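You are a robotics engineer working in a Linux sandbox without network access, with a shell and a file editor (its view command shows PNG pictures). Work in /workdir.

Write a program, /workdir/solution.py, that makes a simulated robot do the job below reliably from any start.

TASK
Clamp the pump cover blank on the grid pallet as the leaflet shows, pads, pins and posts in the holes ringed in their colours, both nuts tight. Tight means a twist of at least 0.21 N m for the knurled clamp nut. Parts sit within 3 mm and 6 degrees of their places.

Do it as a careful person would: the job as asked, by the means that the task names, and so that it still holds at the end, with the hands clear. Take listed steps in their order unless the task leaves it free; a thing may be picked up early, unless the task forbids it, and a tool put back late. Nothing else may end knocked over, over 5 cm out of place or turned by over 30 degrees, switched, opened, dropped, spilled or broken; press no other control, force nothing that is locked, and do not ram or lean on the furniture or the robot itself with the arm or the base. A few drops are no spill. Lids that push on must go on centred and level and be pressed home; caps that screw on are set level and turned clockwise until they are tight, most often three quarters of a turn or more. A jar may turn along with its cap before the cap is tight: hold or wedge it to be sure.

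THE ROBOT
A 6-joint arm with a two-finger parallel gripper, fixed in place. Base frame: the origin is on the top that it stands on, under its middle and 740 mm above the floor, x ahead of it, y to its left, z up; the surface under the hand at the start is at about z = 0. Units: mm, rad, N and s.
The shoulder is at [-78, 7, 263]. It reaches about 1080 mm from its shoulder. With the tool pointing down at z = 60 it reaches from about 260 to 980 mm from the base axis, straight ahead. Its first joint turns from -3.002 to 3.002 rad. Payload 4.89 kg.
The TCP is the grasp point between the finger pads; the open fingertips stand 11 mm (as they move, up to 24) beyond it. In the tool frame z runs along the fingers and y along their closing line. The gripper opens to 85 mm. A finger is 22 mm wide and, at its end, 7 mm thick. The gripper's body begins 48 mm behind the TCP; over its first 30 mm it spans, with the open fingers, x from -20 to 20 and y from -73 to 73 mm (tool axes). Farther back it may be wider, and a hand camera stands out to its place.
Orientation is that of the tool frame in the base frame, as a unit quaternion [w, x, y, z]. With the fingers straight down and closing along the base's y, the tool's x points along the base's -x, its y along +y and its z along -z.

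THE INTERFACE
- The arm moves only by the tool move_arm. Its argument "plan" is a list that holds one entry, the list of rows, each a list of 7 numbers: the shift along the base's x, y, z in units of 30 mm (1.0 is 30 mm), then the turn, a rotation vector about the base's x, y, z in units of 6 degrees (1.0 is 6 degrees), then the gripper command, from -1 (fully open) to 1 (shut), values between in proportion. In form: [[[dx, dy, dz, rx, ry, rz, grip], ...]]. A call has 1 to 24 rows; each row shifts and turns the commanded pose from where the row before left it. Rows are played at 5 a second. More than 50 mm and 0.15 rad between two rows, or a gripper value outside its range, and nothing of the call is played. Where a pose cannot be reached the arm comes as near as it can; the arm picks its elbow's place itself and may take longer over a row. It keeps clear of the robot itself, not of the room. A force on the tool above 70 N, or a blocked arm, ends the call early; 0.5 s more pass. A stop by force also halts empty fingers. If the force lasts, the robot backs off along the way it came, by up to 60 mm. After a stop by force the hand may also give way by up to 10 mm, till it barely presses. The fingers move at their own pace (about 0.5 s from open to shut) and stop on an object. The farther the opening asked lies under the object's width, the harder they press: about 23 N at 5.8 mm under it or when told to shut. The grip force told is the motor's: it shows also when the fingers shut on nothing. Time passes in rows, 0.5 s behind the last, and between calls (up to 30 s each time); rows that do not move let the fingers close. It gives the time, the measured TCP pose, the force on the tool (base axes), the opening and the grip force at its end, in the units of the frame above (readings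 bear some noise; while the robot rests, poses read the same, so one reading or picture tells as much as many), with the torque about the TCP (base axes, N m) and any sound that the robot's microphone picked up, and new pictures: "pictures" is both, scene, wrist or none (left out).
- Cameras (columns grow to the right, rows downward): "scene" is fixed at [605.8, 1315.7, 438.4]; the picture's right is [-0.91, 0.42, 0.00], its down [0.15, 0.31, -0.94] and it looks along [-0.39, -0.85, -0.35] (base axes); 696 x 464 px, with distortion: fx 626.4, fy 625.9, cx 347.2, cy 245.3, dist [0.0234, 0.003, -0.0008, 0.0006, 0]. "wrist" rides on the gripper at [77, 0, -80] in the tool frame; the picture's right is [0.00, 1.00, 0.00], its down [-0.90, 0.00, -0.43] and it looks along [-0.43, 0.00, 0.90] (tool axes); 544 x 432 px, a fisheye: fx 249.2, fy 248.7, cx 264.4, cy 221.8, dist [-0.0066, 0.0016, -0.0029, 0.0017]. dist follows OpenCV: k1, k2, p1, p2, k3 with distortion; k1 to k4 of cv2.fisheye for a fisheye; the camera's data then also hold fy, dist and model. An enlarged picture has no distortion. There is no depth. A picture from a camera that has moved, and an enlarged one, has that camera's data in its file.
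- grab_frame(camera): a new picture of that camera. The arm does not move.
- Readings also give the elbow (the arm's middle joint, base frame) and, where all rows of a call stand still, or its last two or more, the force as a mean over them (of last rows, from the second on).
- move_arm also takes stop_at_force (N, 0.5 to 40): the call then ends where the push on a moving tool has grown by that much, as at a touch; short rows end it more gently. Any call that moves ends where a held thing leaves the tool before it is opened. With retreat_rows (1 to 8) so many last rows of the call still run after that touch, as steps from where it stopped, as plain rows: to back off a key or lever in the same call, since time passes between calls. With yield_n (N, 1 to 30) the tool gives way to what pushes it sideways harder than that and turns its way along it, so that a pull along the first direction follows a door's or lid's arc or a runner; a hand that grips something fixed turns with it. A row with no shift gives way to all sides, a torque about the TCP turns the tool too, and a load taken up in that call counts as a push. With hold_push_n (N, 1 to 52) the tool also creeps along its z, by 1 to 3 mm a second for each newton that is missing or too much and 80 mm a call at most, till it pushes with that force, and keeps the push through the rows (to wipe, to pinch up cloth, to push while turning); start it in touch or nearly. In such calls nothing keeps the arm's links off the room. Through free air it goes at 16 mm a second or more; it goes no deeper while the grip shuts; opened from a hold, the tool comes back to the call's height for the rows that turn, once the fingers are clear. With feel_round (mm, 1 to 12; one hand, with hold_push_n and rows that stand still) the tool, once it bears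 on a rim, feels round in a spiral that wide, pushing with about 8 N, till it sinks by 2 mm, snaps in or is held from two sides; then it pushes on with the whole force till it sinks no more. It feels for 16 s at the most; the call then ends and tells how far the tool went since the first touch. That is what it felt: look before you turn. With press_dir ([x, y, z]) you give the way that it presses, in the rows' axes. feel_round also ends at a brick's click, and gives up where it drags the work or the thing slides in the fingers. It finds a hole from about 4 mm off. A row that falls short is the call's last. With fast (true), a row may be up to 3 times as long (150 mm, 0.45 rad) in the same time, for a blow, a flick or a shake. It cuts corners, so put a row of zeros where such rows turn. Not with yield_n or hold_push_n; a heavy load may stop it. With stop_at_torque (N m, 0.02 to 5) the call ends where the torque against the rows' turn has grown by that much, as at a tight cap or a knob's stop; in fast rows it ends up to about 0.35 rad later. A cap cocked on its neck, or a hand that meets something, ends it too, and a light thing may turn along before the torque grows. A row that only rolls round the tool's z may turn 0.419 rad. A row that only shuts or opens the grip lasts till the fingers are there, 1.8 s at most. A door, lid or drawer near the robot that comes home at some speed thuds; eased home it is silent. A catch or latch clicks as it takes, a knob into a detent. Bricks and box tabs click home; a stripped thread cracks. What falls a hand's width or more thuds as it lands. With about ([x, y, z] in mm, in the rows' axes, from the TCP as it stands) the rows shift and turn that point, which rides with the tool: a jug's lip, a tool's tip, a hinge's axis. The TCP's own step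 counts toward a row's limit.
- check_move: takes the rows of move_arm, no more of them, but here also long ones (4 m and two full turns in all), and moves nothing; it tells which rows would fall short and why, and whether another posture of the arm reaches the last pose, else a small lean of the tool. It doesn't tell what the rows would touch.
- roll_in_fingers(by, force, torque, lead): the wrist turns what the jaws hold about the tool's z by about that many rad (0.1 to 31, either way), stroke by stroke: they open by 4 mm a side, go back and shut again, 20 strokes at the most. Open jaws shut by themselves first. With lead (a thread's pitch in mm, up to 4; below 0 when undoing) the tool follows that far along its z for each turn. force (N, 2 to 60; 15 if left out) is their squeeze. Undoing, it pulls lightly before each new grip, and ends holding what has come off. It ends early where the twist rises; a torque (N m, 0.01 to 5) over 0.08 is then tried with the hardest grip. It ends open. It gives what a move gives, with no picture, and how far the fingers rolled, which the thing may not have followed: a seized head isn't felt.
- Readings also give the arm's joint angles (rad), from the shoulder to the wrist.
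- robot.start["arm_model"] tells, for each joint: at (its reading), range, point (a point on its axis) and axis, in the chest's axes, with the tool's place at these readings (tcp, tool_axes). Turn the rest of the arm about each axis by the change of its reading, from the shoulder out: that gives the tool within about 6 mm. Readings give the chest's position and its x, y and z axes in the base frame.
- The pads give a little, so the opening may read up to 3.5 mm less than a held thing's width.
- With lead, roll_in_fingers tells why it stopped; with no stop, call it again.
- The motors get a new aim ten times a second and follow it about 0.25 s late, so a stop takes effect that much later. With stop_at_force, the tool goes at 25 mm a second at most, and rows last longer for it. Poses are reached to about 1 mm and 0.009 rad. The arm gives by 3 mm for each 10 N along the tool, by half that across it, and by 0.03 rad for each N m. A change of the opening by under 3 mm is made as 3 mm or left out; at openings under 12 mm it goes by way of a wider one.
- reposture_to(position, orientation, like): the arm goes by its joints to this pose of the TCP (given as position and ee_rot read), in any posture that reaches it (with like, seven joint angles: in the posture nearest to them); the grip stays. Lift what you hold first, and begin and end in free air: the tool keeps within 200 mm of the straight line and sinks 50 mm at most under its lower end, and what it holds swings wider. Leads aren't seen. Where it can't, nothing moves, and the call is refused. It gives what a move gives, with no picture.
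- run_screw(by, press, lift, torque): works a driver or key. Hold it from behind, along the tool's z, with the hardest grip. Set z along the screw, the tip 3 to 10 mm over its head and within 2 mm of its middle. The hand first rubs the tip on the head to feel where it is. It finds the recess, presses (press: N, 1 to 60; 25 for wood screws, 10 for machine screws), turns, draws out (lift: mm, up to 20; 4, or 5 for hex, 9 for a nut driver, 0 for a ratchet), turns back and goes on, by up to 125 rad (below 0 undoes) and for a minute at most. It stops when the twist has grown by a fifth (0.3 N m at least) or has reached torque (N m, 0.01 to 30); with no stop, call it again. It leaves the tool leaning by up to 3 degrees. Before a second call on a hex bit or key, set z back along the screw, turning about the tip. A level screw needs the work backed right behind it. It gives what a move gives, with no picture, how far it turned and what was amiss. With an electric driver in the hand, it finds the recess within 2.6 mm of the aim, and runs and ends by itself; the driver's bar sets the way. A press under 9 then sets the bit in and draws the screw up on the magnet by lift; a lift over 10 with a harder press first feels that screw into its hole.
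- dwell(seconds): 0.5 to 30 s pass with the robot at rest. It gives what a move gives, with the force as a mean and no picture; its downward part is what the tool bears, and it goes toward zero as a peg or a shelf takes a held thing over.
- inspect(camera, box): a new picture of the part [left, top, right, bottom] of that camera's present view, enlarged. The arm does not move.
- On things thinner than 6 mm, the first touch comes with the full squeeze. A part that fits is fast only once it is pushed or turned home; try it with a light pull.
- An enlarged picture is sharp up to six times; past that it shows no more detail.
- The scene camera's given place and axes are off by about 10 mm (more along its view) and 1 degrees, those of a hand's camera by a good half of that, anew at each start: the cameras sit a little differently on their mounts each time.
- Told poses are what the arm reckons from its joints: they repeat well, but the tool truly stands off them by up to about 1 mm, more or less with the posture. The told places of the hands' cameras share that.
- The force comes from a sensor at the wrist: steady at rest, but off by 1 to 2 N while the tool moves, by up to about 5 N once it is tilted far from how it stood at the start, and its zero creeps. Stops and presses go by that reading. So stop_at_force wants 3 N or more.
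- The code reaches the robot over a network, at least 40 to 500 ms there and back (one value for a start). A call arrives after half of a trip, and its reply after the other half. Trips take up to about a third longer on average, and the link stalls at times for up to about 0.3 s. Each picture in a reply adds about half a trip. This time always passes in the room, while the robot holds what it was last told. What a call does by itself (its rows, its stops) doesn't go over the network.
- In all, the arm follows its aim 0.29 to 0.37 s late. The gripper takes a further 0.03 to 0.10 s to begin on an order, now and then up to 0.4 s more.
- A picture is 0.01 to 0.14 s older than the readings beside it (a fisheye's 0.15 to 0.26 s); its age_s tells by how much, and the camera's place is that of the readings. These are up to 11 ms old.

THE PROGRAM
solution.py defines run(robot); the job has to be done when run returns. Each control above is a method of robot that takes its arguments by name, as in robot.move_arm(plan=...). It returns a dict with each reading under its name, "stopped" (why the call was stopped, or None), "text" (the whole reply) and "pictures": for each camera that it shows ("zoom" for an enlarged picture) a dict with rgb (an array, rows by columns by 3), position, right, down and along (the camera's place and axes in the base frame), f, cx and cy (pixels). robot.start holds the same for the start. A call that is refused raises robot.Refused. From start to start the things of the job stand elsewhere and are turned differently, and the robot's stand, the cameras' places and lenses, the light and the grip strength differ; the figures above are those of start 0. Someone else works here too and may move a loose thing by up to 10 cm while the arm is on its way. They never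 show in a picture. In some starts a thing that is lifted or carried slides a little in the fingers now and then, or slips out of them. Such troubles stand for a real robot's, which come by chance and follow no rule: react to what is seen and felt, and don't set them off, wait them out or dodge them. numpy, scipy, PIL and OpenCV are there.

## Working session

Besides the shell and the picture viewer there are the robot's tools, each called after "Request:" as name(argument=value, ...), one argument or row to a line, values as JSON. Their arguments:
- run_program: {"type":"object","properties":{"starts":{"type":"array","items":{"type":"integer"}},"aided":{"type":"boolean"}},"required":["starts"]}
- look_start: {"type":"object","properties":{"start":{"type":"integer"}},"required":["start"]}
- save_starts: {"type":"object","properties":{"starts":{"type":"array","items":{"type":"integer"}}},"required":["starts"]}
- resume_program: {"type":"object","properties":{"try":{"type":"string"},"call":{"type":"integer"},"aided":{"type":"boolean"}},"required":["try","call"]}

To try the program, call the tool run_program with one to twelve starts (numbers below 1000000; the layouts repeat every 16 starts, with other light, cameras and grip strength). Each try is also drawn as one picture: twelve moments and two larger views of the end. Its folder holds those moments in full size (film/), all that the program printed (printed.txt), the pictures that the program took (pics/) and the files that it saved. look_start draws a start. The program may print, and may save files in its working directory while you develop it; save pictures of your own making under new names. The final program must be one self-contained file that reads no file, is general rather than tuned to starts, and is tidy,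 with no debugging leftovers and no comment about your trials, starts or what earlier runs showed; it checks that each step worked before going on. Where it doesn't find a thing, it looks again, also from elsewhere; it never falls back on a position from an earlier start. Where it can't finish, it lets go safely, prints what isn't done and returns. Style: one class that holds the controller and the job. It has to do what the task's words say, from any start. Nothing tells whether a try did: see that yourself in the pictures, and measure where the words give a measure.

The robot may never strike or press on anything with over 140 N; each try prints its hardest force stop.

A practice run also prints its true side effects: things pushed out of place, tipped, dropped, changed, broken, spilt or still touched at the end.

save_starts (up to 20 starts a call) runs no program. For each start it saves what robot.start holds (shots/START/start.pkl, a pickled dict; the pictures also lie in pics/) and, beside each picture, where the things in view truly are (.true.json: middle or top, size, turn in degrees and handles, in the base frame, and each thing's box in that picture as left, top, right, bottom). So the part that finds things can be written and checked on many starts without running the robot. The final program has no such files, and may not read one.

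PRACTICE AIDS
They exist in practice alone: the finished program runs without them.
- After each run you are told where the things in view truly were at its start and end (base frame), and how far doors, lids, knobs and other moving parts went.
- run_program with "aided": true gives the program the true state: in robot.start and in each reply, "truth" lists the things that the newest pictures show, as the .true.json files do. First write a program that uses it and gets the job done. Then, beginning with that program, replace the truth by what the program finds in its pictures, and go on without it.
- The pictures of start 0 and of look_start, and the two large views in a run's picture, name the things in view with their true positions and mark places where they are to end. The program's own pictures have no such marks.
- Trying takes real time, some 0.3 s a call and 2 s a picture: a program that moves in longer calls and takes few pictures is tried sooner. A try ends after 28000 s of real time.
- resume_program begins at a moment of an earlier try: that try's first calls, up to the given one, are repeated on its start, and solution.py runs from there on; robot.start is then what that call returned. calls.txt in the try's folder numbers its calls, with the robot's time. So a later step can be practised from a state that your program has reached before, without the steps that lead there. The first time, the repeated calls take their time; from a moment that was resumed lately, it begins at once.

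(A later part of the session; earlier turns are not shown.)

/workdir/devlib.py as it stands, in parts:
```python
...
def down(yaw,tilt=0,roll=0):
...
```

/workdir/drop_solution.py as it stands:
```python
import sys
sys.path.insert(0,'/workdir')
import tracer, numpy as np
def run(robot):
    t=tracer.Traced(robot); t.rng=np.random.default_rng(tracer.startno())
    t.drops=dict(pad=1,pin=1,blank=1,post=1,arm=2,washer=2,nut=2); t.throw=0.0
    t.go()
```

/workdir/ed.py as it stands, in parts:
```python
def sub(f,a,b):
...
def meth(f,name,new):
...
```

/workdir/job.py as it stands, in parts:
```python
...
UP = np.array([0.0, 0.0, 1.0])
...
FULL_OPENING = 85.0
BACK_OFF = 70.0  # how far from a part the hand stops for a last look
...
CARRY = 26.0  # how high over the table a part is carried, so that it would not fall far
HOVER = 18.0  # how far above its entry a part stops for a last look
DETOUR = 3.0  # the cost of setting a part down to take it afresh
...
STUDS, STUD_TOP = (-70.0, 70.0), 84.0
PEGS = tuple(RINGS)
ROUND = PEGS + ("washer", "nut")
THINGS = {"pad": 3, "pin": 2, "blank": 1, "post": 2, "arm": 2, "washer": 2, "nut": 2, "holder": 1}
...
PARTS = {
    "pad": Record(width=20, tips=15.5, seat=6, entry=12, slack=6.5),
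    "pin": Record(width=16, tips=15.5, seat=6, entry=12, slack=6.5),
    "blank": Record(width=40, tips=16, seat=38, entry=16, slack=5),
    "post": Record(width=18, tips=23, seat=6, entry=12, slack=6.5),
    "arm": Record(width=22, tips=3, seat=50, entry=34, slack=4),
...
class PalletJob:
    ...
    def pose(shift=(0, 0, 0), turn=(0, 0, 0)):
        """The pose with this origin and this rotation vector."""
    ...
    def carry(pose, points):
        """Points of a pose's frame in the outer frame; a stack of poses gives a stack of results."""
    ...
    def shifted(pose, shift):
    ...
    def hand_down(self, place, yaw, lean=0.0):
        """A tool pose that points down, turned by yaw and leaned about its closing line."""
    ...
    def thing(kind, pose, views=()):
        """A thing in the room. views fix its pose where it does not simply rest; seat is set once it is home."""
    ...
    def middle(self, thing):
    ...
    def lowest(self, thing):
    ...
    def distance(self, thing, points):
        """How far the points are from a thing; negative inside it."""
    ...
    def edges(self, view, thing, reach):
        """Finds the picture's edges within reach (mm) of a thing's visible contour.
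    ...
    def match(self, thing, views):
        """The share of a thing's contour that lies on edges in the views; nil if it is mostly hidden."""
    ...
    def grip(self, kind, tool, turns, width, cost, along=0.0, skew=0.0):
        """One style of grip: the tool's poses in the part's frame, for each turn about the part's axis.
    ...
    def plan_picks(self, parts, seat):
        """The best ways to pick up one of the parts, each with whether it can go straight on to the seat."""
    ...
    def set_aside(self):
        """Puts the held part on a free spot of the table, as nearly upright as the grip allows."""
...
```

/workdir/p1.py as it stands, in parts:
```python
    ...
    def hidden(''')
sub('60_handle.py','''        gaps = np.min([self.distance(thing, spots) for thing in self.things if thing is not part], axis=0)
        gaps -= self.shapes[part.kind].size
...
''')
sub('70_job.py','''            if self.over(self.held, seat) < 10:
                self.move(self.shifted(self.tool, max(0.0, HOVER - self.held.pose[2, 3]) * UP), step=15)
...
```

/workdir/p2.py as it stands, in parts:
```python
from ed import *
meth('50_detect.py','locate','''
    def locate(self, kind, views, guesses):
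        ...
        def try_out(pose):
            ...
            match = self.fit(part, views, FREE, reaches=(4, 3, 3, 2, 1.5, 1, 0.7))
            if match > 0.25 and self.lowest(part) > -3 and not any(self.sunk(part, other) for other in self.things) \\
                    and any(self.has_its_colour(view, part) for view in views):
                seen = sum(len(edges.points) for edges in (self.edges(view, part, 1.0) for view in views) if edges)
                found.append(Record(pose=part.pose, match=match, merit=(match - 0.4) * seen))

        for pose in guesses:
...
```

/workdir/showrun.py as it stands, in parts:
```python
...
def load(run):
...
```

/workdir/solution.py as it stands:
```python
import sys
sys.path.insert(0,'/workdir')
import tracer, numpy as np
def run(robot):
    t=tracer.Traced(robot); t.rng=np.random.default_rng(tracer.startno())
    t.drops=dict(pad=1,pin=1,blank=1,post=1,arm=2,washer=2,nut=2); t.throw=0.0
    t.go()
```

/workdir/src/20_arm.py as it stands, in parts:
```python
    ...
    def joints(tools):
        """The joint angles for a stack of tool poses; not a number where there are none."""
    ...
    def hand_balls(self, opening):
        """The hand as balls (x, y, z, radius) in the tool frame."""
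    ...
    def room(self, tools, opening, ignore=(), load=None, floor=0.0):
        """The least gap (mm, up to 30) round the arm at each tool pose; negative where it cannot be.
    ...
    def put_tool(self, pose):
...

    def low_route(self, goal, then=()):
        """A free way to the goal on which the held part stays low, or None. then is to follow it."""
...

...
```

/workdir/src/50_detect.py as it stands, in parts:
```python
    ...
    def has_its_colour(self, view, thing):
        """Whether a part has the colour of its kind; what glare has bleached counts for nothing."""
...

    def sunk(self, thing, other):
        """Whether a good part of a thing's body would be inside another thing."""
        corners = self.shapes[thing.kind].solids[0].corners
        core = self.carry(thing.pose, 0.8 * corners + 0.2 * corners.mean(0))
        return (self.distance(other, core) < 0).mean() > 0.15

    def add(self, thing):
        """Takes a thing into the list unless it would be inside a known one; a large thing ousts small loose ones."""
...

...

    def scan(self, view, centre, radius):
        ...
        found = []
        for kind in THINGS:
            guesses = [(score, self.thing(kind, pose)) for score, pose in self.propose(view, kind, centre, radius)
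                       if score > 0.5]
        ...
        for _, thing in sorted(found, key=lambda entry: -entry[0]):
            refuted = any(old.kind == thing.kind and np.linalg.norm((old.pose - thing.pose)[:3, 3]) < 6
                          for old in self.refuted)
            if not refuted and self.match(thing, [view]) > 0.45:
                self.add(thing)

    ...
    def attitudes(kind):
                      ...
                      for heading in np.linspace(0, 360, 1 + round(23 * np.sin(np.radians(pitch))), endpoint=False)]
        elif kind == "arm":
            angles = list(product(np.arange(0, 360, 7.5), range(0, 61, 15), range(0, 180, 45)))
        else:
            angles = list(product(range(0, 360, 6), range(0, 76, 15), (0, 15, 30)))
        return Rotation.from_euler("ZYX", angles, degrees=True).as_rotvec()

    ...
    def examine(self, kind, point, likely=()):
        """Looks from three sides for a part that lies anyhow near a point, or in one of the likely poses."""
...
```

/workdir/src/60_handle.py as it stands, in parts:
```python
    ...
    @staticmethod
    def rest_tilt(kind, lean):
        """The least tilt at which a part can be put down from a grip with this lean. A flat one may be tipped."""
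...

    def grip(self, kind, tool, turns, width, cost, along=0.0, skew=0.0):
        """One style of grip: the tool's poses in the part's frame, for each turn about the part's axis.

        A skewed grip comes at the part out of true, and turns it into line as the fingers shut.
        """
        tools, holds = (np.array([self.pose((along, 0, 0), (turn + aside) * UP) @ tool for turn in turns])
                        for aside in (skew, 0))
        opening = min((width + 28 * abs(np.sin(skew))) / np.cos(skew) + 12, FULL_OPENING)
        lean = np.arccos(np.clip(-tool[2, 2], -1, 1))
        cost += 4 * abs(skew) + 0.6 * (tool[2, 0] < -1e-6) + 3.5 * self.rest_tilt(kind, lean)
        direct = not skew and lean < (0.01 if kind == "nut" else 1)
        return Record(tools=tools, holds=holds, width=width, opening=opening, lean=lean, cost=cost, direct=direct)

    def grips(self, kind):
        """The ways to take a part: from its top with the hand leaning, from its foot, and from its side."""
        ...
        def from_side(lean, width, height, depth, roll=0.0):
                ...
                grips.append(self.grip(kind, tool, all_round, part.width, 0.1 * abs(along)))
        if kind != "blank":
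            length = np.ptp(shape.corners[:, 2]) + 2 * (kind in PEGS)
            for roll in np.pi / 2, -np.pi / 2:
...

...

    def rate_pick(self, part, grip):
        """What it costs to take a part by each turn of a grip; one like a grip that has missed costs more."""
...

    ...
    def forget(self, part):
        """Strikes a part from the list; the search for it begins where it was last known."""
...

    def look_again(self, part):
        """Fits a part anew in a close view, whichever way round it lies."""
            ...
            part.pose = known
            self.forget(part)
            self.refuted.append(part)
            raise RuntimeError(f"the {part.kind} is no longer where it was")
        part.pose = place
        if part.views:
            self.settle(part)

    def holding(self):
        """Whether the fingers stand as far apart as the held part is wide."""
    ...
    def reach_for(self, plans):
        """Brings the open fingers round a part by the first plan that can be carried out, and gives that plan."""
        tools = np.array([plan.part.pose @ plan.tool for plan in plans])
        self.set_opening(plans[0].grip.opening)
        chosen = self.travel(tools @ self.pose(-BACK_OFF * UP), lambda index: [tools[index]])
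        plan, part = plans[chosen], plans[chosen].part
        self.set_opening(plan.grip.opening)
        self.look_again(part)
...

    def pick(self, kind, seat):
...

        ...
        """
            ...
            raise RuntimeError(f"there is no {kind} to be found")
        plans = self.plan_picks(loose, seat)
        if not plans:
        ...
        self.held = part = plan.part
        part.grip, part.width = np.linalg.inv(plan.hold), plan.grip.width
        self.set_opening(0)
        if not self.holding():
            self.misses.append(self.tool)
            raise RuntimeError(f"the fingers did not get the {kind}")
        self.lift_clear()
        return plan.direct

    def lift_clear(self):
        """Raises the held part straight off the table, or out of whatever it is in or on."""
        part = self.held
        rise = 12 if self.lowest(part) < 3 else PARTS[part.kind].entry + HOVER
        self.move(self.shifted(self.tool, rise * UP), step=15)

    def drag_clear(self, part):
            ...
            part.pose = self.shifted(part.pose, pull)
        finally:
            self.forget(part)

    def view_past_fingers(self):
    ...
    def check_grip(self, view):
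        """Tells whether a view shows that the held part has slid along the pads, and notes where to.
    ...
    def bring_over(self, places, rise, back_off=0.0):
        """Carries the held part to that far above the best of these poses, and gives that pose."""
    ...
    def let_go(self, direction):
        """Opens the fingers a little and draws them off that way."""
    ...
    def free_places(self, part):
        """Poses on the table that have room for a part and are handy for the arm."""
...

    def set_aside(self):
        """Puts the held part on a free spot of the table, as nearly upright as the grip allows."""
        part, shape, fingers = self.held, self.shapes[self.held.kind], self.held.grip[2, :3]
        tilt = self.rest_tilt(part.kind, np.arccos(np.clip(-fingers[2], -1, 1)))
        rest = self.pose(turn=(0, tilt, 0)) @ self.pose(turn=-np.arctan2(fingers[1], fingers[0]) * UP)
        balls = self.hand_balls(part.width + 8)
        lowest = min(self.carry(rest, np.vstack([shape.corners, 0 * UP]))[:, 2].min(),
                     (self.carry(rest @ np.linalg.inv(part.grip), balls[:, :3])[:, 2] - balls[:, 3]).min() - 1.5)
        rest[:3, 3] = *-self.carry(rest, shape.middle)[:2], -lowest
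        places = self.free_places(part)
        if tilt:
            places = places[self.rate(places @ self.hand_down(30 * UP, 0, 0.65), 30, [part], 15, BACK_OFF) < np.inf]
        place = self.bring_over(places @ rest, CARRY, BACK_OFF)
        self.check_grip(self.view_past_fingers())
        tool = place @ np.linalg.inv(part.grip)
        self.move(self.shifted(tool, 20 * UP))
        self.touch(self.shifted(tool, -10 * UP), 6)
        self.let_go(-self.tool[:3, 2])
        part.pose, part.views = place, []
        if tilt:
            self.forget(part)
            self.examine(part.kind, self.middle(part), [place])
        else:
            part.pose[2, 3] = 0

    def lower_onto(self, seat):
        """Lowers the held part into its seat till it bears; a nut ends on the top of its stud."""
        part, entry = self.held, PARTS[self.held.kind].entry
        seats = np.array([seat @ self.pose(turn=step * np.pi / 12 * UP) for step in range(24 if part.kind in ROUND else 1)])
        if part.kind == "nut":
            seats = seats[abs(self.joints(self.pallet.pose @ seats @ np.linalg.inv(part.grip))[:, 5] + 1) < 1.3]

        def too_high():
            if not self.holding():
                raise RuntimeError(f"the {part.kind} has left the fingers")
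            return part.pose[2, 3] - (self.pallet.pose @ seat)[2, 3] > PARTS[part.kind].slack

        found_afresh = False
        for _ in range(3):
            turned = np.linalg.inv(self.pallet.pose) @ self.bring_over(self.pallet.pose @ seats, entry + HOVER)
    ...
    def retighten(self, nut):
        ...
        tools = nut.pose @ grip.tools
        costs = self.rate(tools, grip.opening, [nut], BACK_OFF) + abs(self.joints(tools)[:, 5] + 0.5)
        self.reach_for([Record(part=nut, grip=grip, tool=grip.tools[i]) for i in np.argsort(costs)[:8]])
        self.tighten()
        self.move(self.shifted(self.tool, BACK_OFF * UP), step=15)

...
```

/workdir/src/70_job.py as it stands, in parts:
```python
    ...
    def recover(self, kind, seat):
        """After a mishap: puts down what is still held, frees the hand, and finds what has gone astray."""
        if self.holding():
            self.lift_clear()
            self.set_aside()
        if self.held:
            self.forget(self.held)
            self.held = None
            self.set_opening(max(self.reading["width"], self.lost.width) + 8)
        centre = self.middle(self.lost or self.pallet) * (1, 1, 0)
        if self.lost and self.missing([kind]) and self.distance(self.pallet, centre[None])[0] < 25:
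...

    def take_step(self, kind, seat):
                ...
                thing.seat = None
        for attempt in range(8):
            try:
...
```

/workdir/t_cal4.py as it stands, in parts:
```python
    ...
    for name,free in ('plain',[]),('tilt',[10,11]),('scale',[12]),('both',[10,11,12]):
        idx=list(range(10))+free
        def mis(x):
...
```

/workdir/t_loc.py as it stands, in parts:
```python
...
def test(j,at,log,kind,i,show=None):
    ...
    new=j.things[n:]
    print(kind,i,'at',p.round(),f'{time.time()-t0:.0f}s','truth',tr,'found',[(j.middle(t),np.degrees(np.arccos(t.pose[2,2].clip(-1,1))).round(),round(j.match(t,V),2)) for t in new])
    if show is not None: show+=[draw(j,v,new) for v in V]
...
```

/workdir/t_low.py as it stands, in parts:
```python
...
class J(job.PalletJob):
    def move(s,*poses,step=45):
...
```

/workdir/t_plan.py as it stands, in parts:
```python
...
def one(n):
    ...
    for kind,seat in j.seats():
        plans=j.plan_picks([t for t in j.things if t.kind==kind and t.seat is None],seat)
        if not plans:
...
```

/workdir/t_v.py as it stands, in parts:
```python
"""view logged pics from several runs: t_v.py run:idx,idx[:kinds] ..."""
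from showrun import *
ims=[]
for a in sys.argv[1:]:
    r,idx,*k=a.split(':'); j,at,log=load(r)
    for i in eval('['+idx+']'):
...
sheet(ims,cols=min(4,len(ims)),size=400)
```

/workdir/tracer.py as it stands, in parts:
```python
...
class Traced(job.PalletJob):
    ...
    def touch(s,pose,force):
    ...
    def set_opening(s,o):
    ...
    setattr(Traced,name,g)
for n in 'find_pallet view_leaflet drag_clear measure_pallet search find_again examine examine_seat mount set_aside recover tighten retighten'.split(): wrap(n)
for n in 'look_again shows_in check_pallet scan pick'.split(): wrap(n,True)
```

```bash
cd /workdir && f(){ sed 's/  */ /g' | cut -c1-170; echo ---; }; tail -26 runs/024_start22/trace.txt | head -8 | f; grep -A12 'pic85 err \[ 1.74' runs/024_start19/trace.txt >/dev/null; awk '/^\[ 43[0-9]|^\[ 44[0-4]/' runs/024_start19/trace.txt | f; awk '/^\[ 41[0-9]|^\[ 4[2-6][0-9]/' runs/024_start23/trace.txt | f; for s in 23 29; do grep -v '^ \|^Trace' runs/024_start$s/trace.txt | tail -12 | f; done; awk '/^\[ 4[45][0-9]|^\[ 46[0-9]/' runs/024_start26/trace.txt | f
```

```text
[ 226 460s 397r] set_aside
[ 226 460s 397r] !! set_aside RuntimeError('no free way leads there')
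[ 226 460s 397r] recover pin 
[ 227 462s 398r] set_aside
[ 227 462s 398r] !! set_aside RuntimeError('no free way leads there')
[ 227 462s 398r] recover pin 
[ 228 463s 399r] set_aside
[ 228 463s 399r] !! set_aside RuntimeError('no free way leads there')
---
[ 430 970s 725r] touch True left [0.04 0.21 5.79] F [-0.2, -0.2, -0.1] w 22.1 
[ 434 976s 730r] fit arm pic88 m=0.82 moved [-0.15 -0.52 -0.44] [ 0.01 -0.06 -0.31] err [ 1. -1.27 -0.42] tilt 0
[ 434 976s 730r] mount arm 
[ 440 989s 738r] again arm pic89 tilt 90 err [ 0.95 -0.45 -0.05] tilt 90
[ 442 996s 741r] touch False left [0. 0. 0.] F [0.6, 0.5, 1.4] w 85.3 
[ 443 998s 742r] shut w 79.9 lean 36.0 at [ 515.82 -307.55 19.02] griplean 54.0
[ 444 1000s 743r] set_aside
[ 444 1000s 743r] !! set_aside RuntimeError('no free way leads there')
[ 444 1000s 743r] recover arm 
---
[ 413 801s 661r] again arm pic79 tilt 90 err [-0.03 -0.52 -0.05] tilt 90
[ 415 807s 663r] touch False left [0. 0. 0.] F [-0.3, 0.1, 0.1] w 85.3 
[ 416 809s 664r] shut w 79.9 lean 36.0 at [ 525.54 -308.53 19.11] griplean 54.0
[ 417 810s 664r] set_aside
[ 417 810s 665r] !! set_aside RuntimeError('no free way leads there')
[ 417 810s 665r] recover arm 
[ 418 813s 666r] examine_seat arm 
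[ 421 816s 669r] fit pallet pic80 m=0.88 moved [ 0.07 0.27 -0.01] [ 0. -0. -0.04] err [-0.16 -0.32 0.3 ] tilt 0
[ 421 816s 669r] examine arm 
[ 430 827s 686r] add arm [ 486.85 -285.51 11. ] tilt 90 m0.00 pic83 err [-0.15 -0.51 0. ] tilt 90
[ 430 827s 686r] find_again 
[ 430 827s 686r] search 
[ 430 827s 686r] search 
[ 430 827s 686r] search 
[ 430 827s 686r] mount arm 
[ 436 852s 698r] again arm pic84 tilt 90 err [-0.15 -0.32 -0.23] tilt 90
[ 438 859s 700r] touch False left [0. 0. 0.] F [-0.4, 0.1, 0.7] w 85.3 
[ 439 861s 701r] shut w 80.3 lean 36.0 at [ 488.65 -296.54 19.36] griplean 54.0
[ 440 862s 702r] set_aside
[ 444 871s 709r] grip [0. 0. 0.] [0. 0. 0.] err [-0.22 0.03 -0.81] tilt 2
[ 446 875s 712r] touch True left [-0.03 -0.24 10.89] F [-1.1, 0.5, -0.9] w 79.9 e
[ 455 892s 722r] again arm pic86 tilt 0 err [ 0.03 -0.11 -0.03] tilt 0
[ 457 898s 724r] touch False left [0. 0. 0.] F [0.0, 0.6, -0.4] w 34.6 
[ 458 900s 725r] shut w 22.0 lean 0.0 at [602.57 -94.9 27.71] griplean 0.0
[ 463 908s 731r] grip [0. 0. 0.] [0. 0. 0.] err [ 0.86 -0.33 0.84] tilt 0
[ 463 908s 731r] fit pallet pic87 m=0.86 moved [-0.06 -0.14 0.01] [ 0. 0. -0.02] err [-0.22 -0.46 0.3 ] tilt 0
[ 465 914s 737r] touch True left [0.52 0.5 6.75] F [0.8, 0.0, -2.4] w 22.0 
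[ 469 919s 741r] fit arm pic88 m=0.80 moved [ 0.15 0.08 -0.43] [-0. 0.05 -0.1 ] err [ 0.94 -0.48 -0.38] tilt 0
[ 469 919s 741r] mount washer 
---
[ 527 1023s 816r] again washer pic99 tilt 0 err [ 0.39 -0.43 -0.19] tilt 0
[ 529 1029s 819r] touch False left [0. 0. 0.] F [0.2, -0.1, 0.3] w 33.8 
[ 530 1031s 820r] shut w 21.2 lean 37.0 at [ 522.44 -307.34 29.42] griplean 37.0
[ 534 1036s 824r] grip [0. 0. 0.] [0. 0. 0.] err [ 0.06 -0.02 0.73] tilt 1
[ 534 1036s 824r] fit pallet pic100 m=0.81 moved [-0.21 0.09 -0.01] [ 0. -0. 0.01] err [-0.12 -0.17 0.3 ] tilt 0
[ 536 1040s 828r] touch True left [ 0.68 -0.42 6.92] F [0.9, -0.4, 0.7] w 21.2 
[ 540 1045s 832r] fit washer pic101 m=0.66 moved [ 0.18 -0.02 -0.13] [ 0. -0. -0.] err [ 0.07 -0.12 -0.23] tilt 0
[ 540 1045s 832r] mount washer 
[ 540 1045s 833r] drag_clear washer
[ 541 1048s 835r] !! drag_clear AttributeError("'NoneType' object has no attribute 'grip'")
AttributeError: 'NoneType' object has no attribute 'grip'
[ 541 1048s 835r] end
---
[ 504 1137s 850r] fit pallet pic96 m=0.89 moved [ 0.24 0.1 -0. ] [0. 0. 0.06] err [-0.06 0.58 0.31] tilt 0
[ 504 1137s 850r] examine washer 
[ 513 1150s 865r] add washer [ 445.97 -207.27 28.34] tilt 67 m0.85 pic99 err [-126.03 152.73 23.34] tilt 180
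[ 513 1150s 865r] find_again 
[ 513 1150s 865r] search 
[ 513 1150s 865r] search 
[ 513 1150s 865r] search 
[ 513 1150s 865r] mount washer 
[ 513 1150s 865r] drag_clear washer
[ 514 1159s 869r] !! drag_clear AttributeError("'NoneType' object has no attribute 'grip'")
AttributeError: 'NoneType' object has no attribute 'grip'
[ 514 1159s 869r] end
---
[ 443 878s 720r] add arm [ 572. -251.75 7.67] tilt 2 m0.80 pic92 err [-0. -0.75 -0.33] tilt 0
[ 443 878s 720r] find_again 
[ 443 878s 720r] search 
[ 443 878s 720r] search 
[ 443 878s 720r] search 
[ 443 878s 720r] mount arm 
[ 448 899s 729r] again arm pic93 tilt 0 err [ 0.12 -0.6 0. ] tilt 0
[ 450 906s 733r] touch True left [0.11 0.72 5.79] F [1.2, 0.2, -0.1] w 34.0 
[ 450 906s 733r] !! pick RuntimeError('the fingers met something on the way to the arm')
[ 450 906s 733r] recover arm 
[ 450 906s 733r] examine_seat arm 
[ 453 909s 737r] fit pallet pic94 m=0.87 moved [-0.02 -0.09 -0.01] [-0. 0. 0.02] err [ 0.13 -0.94 0.23] tilt 0
[ 453 909s 737r] examine arm 
[ 462 920s 758r] add arm [ 572.1 -251.55 8. ] tilt 0 m0.00 pic97 err [ 0.1 -0.55 0. ] tilt 0
[ 462 920s 758r] find_again 
[ 462 920s 758r] search 
[ 462 920s 758r] search 
[ 462 920s 758r] search 
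[ 462 920s 758r] mount arm 
[ 467 943s 769r] again arm pic98 tilt 0 err [ 0.17 -0.71 -0.08] tilt 0
[ 469 949s 771r] touch False left [0. 0. 0.] F [0.7, 0.9, 0.3] w 85.3 
---
```

```bash
cd /workdir && python3 - <<'E'
import pickle
for s in 18,23,29: print(s,len(pickle.load(open(f'runs/024_start{s}/log.pkl','rb'))))
E
python3 t_v.py '024_start18:25:pad,pin' '024_start23:-3:washer' '024_start29:-1,-2:washer,pad,nut' '024_start29:41,70:pad' '024_start26:92,93:arm'
```

```text
18 34
23 102
29 100
```

View /workdir/t.png

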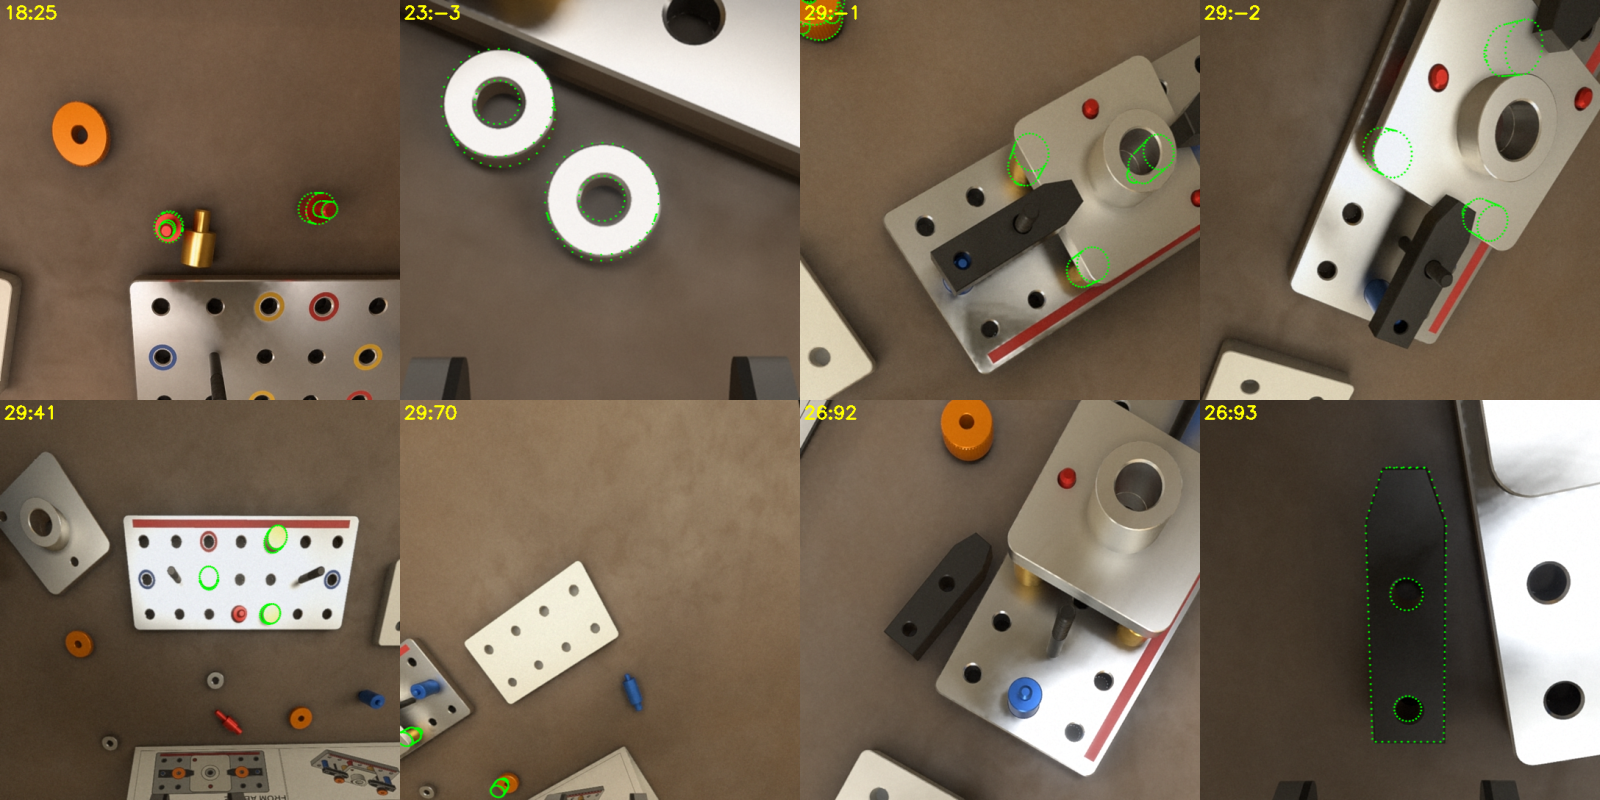

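```bash
cd /workdir && cat > t_as.py <<'E'
from showrun import *
np.set_printoptions(precision=1,suppress=True,linewidth=200)
def test(run,i,kind,step):
    j,at,log=load(run); at(i); seat=j.seats()[step][1]
    loose=[t for t in j.things if t.kind==kind and t.seat is None]
    t0=time.time(); plans=j.plan_picks(loose,seat); print(run,len(plans),f'{time.time()-t0:.0f}s')
    for p in plans[:6]: print('  w',p.grip.width,'op',round(p.grip.opening),'lean',round(np.degrees(p.grip.lean)),'camdown',p.tool[2,0]<-1e-6,'cost %.1f'%p.cost,p.direct)
    p=plans[0]; j.put_tool(p.part.pose@p.tool); j.held=part=p.part; part.grip=np.linalg.inv(p.hold); part.width=p.grip.width; j.reading=dict(width=part.width)
    j.put_tool(j.shifted(j.tool,12*UP))
    orig=j.rate
    def rate(*a):
        c=orig(*a); print('  rate',np.isfinite(c).sum(),'of',len(c)); return c
    j.rate=rate
    for n in 'low_route','route':
        def w(n=n,f=getattr(j,n)):
            def g(*a):
                r=f(*a); print('  ',n,r and len(r),end=''); return r
            return g
        setattr(j,n,w())
    j.move=lambda *a,**k:1/0
    try: j.set_aside()
    except Exception as e: print('  ',repr(e))
test('024_start22',48,'pin',4); test('024_start19',89,'arm',8); test('024_start23',79,'arm',9)
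E
python3 t_as.py
```

```text
024_start22 13 0s
  w 16 op 28 lean 54 camdown True cost 9.9 False
  w 16 op 28 lean 54 camdown True cost 10.0 False
  w 16 op 28 lean 54 camdown True cost 10.4 False
  w 16 op 28 lean 54 camdown True cost 10.4 False
  w 16 op 28 lean 90 camdown False cost 11.7 False
  w 16 op 28 lean 90 camdown True cost 12.2 False
  rate 0 of 144
   RuntimeError('no free way leads there')
024_start19 1 1s
  w 80 op 85 lean 54 camdown True cost 12.5 False
  rate 0 of 144
   RuntimeError('no free way leads there')
024_start23 1 1s
  w 80 op 85 lean 54 camdown True cost 12.5 False
  rate 0 of 144
   RuntimeError('no free way leads there')
```

```bash
cd /workdir && cat > p4.py <<'E'
from ed import *
meth('60_handle.py','rest_tilt','''
    def resting(self, kind, tool, width):
        """How a part is best put down from a grip: its pose over the origin, its tilt, and what that costs.

        It is to stand as nearly upright as the hand allows. A flat one may be let go aslant, to tip flat.
        """
        shape, balls, options = self.shapes[kind], self.hand_balls(width + 8), []
        for tilt in 0, 0 if kind in PEGS else 0.75, np.pi / 2, np.pi:
            pose = self.pose(turn=(0, tilt, 0)) @ self.pose(turn=-np.arctan2(tool[1, 2], tool[0, 2]) * UP)
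            foot = self.carry(pose, np.vstack([shape.corners, 0 * UP]))[:, 2].min()
            hand = self.carry(pose @ tool, balls[:, :3])[:, 2] - balls[:, 3] - np.where(balls[:, 3] < 5, 1.2, 5)
            pose[:3, 3] = *-self.carry(pose, shape.middle)[:2], -min(foot, hand.min())
            if (pose @ tool)[2, 2] < -0.53:
                options.append(Record(pose=pose, tilt=tilt, cost=3.5 * tilt + max(foot - hand.min(), 0)))
        return min(options, key=lambda option: option.cost)
''')
meth('60_handle.py','grip','''
    def grip(self, kind, tool, turns, width, cost, along=0.0, skew=0.0):
        """One style of grip: the tool's poses in the part's frame, for each turn about the part's axis.

        A skewed grip comes at the part out of true, and turns it into line as the fingers shut.
        """
        tools, holds = (np.array([self.pose((along, 0, 0), (turn + aside) * UP) @ tool for turn in turns])
                        for aside in (skew, 0))
        lean = np.arccos(np.clip(-tool[2, 2], -1, 1))
        return Record(tools=tools, holds=holds, width=width, span=(width + 28 * abs(np.sin(skew))) / np.cos(skew),
                      lean=lean, cost=cost + 4 * abs(skew) + 0.6 * (tool[2, 0] < -1e-6),
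                      detour=DETOUR + 3 * min(lean, 1) + self.resting(kind, holds[0], width).cost,
                      direct=not skew and lean < (0.01 if kind == "nut" else 1))
''')
sub('60_handle.py','''        if kind != "blank":
''','''        if kind == "arm":
            grips += [self.grip(kind, from_side(side * np.pi / 2, 80, 8, 6), either_way + np.pi / 2, 80, 3)
                      for side in (1, -1)]
        if kind != "blank":
''')
meth('60_handle.py','rate_pick','''
    def rate_pick(self, part, grip, opening):
        """What it costs to take a part by each turn of a grip; one like a grip that has missed costs more."""
        tools = part.pose @ grip.tools
        costs = self.rate(tools, opening, [part], 15, BACK_OFF)
        for shutting in np.arange(grip.width, opening - 4, 12):
            free = costs < np.inf
            costs[free] += np.where(self.room(tools[free], shutting, [part]) > -3, 0, np.inf)
        for miss in self.misses:
            aside = np.linalg.inv(miss) @ tools
            near = np.linalg.norm(aside[:, :3, 3], axis=1) < 12
            costs += 4 * (near & (abs(aside[:, 1, 1] * aside[:, 2, 2]) > 0.9))
        return costs
''')
meth('60_handle.py','plan_picks','''
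    def plan_picks(self, parts, seat, play):
        """The best ways to pick up one of the parts, each with whether it can go straight on to the seat.

        play is how much wider than the part the fingers are to stand as they come round it.
        """
        def least_cost(grip):
            return grip.cost + (6 * grip.lean if grip.direct else grip.detour)

        plans = []
        for grip, part in product(sorted(self.grips(parts[0].kind), key=least_cost), parts):
            if len(plans) > 12 and least_cost(grip) > min(plan.cost for plan in plans) + 2.5:
                break
            opening = min(grip.span + play, FULL_OPENING)
            picking = self.rate_pick(part, grip, opening)
            placing = np.full(len(picking), np.inf)
            if grip.direct and picking.min() < np.inf:
                placing = self.rate(self.pallet.pose @ seat @ grip.holds, grip.width + 8, [part], BACK_OFF)
            if part.kind in ROUND:
                placing[:] = placing.min()
            costs = grip.cost + picking + np.minimum(placing, grip.detour)
            plans += [Record(part=part, width=grip.width, opening=opening, tool=grip.tools[i], hold=grip.holds[i],
                             cost=costs[i], direct=placing[i] < grip.detour)
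                      for i in np.argsort(costs)[:3] if costs[i] < np.inf]
        return sorted(plans, key=lambda plan: plan.cost)
''')
sub('60_handle.py','plans[0].grip.opening','plans[0].opening')
sub('60_handle.py','self.set_opening(plan.grip.opening)','self.set_opening(plan.opening)')
sub('60_handle.py','np.linalg.inv(plan.hold), plan.grip.width','np.linalg.inv(plan.hold), plan.width')
sub('60_handle.py','plans = self.plan_picks(loose, seat)','plans = self.plan_picks(loose, seat, 12) or self.plan_picks(loose, seat, 5)')
sub('60_handle.py','''        costs = self.rate(tools, grip.opening, [nut], BACK_OFF) + abs(self.joints(tools)[:, 5] + 0.5)
        self.reach_for([Record(part=nut, grip=grip, tool=grip.tools[i]) for i in np.argsort(costs)[:8]])
''','''        costs = self.rate(tools, grip.width + 12, [nut], BACK_OFF) + abs(self.joints(tools)[:, 5] + 0.5)
        self.reach_for([Record(part=nut, opening=grip.width + 12, tool=grip.tools[i]) for i in np.argsort(costs)[:8]])
''')
meth('60_handle.py','set_aside','''
    def set_aside(self):
        """Puts the held part on a free spot of the table; one that cannot stand is laid ready for a better grip."""
        part = self.held
        rest, places = self.resting(part.kind, np.linalg.inv(part.grip), part.width), self.free_places(part)
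        if rest.tilt and part.kind in PEGS:
            ready = self.rate(places @ self.hand_down(30 * UP, np.pi, -0.65), 30, [part], 15, BACK_OFF) < np.inf
            places = places[ready] if ready.any() else places
        place = self.bring_over(places @ rest.pose, CARRY, BACK_OFF)
        self.check_grip(self.view_past_fingers())
        tool = place @ np.linalg.inv(part.grip)
        self.move(self.shifted(tool, 20 * UP))
        self.touch(self.shifted(tool, -10 * UP), 6)
        self.let_go(-self.tool[:3, 2])
        part.pose, part.views = place, []
        if rest.cost > 1:
            self.forget(part)
            self.examine(part.kind, self.middle(part), [place])
        else:
            part.pose[2, 3] = 0

    def put_down(self):
        """Frees the hand of what it holds: sets that aside or, where that cannot be done, straight down."""
        try:
            if self.holding():
                self.lift_clear()
                self.set_aside()
        except RuntimeError as trouble:
            print(f"Cannot set the part aside: {trouble}.")
        part = self.held
        if self.holding():
            self.touch(self.shifted(self.tool, -(self.lowest(part) + 10) * UP), 6)
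            self.let_go(-self.tool[:3, 2])
        elif part:
            self.held = None
            self.set_opening(max(self.reading["width"], part.width) + 8)
        if part:
            self.forget(part)
''')
sub('70_job.py','''        if self.holding():
            self.lift_clear()
            self.set_aside()
        if self.held:
            self.forget(self.held)
            self.held = None
            self.set_opening(max(self.reading["width"], self.lost.width) + 8)
''','''        self.put_down()
''')
sub('70_job.py','''            if self.holding():
                self.set_aside()
''','''            self.put_down()
''')
sub('70_job.py','range(8)','range(10)')
sub('60_handle.py','''        rise = 12 if self.lowest(part) < 3 else PARTS[part.kind].entry + HOVER
        self.move(self.shifted(self.tool, rise * UP), step=15)
''','''        foot = self.lowest(part)
        rise = 12 if foot < 3 else np.clip(STUD_TOP + HOVER - foot, 0, PARTS[part.kind].entry + HOVER)
        self.move(self.shifted(self.tool, rise * UP), step=15)
''')
sub('60_handle.py','''        part = self.held
        foot = self.lowest(part)
''','''        part, foot = self.held, self.lowest(self.held)
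''')
# refuting
sub('60_handle.py','''    def look_again(''','''    def refute(self, part):
        """Strikes a part from the list as one that may never have been there."""
        self.forget(part)
        self.refuted.append(Record(kind=part.kind, middle=self.middle(part)))

    def look_again(''')
sub('60_handle.py','''            self.forget(part)
            self.refuted.append(part)
''','''            self.refute(part)
''')
sub('60_handle.py','''            self.misses.append(self.tool)
''','''            self.misses.append(self.tool)
            self.refute(part)
''')
sub('60_handle.py','''        finally:
            self.forget(part)
''','''            self.forget(part)
        except RuntimeError:
            self.refute(part)
            raise
''')
sub('50_detect.py','''            refuted = any(old.kind == thing.kind and np.linalg.norm((old.pose - thing.pose)[:3, 3]) < 6
                          for old in self.refuted)
            if not refuted and self.match(thing, [view]) > 0.45:
''','''            if not self.doubts(thing) and self.match(thing, [view]) > 0.45:
''')
sub('50_detect.py','''    def add(self, thing):''','''    def doubts(self, thing):
        """How often such a thing has been refuted at its place."""
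        return sum(old.kind == thing.kind and np.linalg.norm(old.middle - self.middle(thing)) < 6
                   for old in self.refuted)

    def add(self, thing):''')
meth('50_detect.py','sunk','''
    def sunk(self, thing, other):
        """Whether a good part of a thing would be inside another; a peg's ends may be in a large thing's holes."""
        solids = self.shapes[thing.kind].solids[:None if other.kind in ROUND and thing.kind in ROUND else 1]
        cores = (0.8 * solid.corners + 0.2 * solid.corners.mean(0) for solid in solids)
        return any((self.distance(other, self.carry(thing.pose, core)) < 0).mean() > 0.15 for core in cores)
''')
sub('50_detect.py','''            if match > 0.25 and self.lowest(part) > -3 and not any(self.sunk(part, other) for other in self.things) \\
                    and any(self.has_its_colour(view, part) for view in views):
                seen = sum(len(edges.points) for edges in (self.edges(view, part, 1.0) for view in views) if edges)
                found.append(Record(pose=part.pose, match=match, merit=(match - 0.4) * seen))
''','''            if match < 0.25 or self.lowest(part) < -3 or self.doubts(part) > 1:
                return
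            seen = [edges for edges in (self.edges(view, part, 1.0) for view in views) if edges]
            if sum(edges.share for edges in seen) > 1 and not any(self.sunk(part, other) for other in self.things) \\
                    and any(self.has_its_colour(view, part) for view in views):
                merit = (match - 0.4) * sum(len(edges.points) for edges in seen)
                found.append(Record(pose=part.pose, match=match, merit=merit))
''')
sub('50_detect.py','''        for kind in THINGS:
            guesses =''','''        home = [thing.kind for thing in self.things if thing.seat is not None]
        for kind in (kind for kind in THINGS if home.count(kind) < THINGS[kind]):
            guesses =''')
E
python3 p4.py && ./build.sh && sed -i 's/j.plan_picks(loose,seat)/j.plan_picks(loose,seat,12)/; s/p.grip.width/p.width/g; s/p.grip.opening/p.opening/g; s/np.degrees(p.grip.lean)/np.degrees(np.arccos(min(1,-p.tool[2,2])))/' t_as.py t_low.py t_plan.py && sed -i 's/is None\],seat)/is None],seat,12)/' t_plan.py && python3 t_as.py && python3 t_loc.py 024_start29 washer 99 && python3 t_plan.py
```

```text
1647 job.py
024_start22 25 1s
  w 16 op 28 lean 90 camdown False cost 11.7 False
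  w 16 op 28 lean 90 camdown True cost 12.2 False
  w 16 op 28 lean 90 camdown False cost 12.3 False
  w 16 op 28 lean 90 camdown False cost 12.3 False
  w 16 op 28 lean 90 camdown True cost 12.8 False
  w 16 op 28 lean 90 camdown True cost 12.8 False
  rate 110 of 144
  rate 110 of 110
   low_route 8   ZeroDivisionError('division by zero')
024_start19 3 1s
  w 80 op 85 lean 90 camdown False cost 12.8 False
  w 80 op 85 lean 54 camdown True cost 13.3 True
  w 80 op 85 lean 90 camdown True cost 16.2 False
  rate 61 of 144
   low_route 19   ZeroDivisionError('division by zero')
024_start23 2 1s
  w 80 op 85 lean 90 camdown False cost 12.8 False
  w 80 op 85 lean 54 camdown True cost 13.0 True
  rate 112 of 144
   low_route 10   ZeroDivisionError('division by zero')
washer 99 at [ 454. -242.   25.] 10s truth [] found []
0: t12
1: blank[ 197. -204.] 11 op 52 c1.7 n19; arm[  74. -269.] 20 aside op 44 c8.5 n50; nut[347. -25.] 6 aside op 42 c3.8 n36; t14
2: blank[270. -90.] 20 op 52 c3.2 n24; post[ 763. -248.] 90 aside op 30 c11.7 n24; arm[ 166. -122.] 46 end op 85 c12.7 n2; t12
3: arm[ 108. -244.] 6 op 34 c2.2 n14; t12
4: blank[197. 128.] 29 op 52 c4.7 n21; arm[326. -23.] 20 op 34 c3.1 n36; arm[ 174. -140.] 46 aside op 58 c12.3 n8; nut[ 289. -169.] 6 aside op 42 c3.8 n36; t10
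5: pin[  58. -480.] 6 op 28 c0.9 n21; post[ 301. -136.] 6 op 30 c0.9 n36; post[  36. -524.] 11 op 30 c1.6 n21; t9
6: pad[ 723. -363.] 6 op 32 c1.0 n21; blank[ 234. -136.] 20 op 52 c3.1 n24; arm[  93. -290.] 6 op 34 c1.1 n20; t13
7: blank[ 210. -141.] 20 op 52 c3.1 n24; arm[  76. -262.] 20 op 34 c3.4 n26; t14
8: pad[577. 320.] 54 op 32 c8.9 n27; blank[247. -44.] 20 op 52 c3.2 n21; arm[ 196. -173.] 20 aside op 34 c5.7 n89; nut[279. 178.] 6 aside op 42 c3.8 n36; t13
9: blank[ 251. -115.] 20 op 52 c3.1 n24; post[403. 293.] 6 op 30 c1.0 n24; arm[ 171. -240.] 11 aside op 34 c5.5 n111; t15
10: blank[279. -96.] 11 op 52 c1.6 n20; arm[168. -70.] 46 end op 85 c12.6 n2; t13
11: blank[ 232. -124.] 20 op 52 c3.0 n24; arm[  81. -263.] 20 aside op 44 c7.0 n39; nut[ 133. -269.] 6 aside op 42 c4.5 n32; t13
12: blank[ 195. -220.] 11 op 52 c1.8 n21; post[ 573. -228.] 54 op 30 c7.4 n14; arm[  75. -239.] 54 aside op 58 c14.8 n2; t12
13: blank[ 196. -178.] 20 op 52 c3.1 n22; arm[ -52. -277.] 46 aside op 44 c11.1 n15; arm[  83. -263.] 46 aside op 58 c12.5 n5; t11
14: blank[ 219. -192.] 11 op 52 c1.7 n21; arm[   7. -280.] 29 op 34 c5.1 n37; t12
15: blank[194. 115.] 29 op 52 c4.6 n19; arm[282. -32.] 20 op 34 c3.4 n16; nut[ 264. -196.] 6 aside op 42 c3.8 n36; t11
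```

```bash
cd /workdir
sed -i "s/'find_pallet view_leaflet drag_clear/'find_pallet view_leaflet drag_clear/" tracer.py; cp drop_solution.py solution.py
```

```text
(no output)
```

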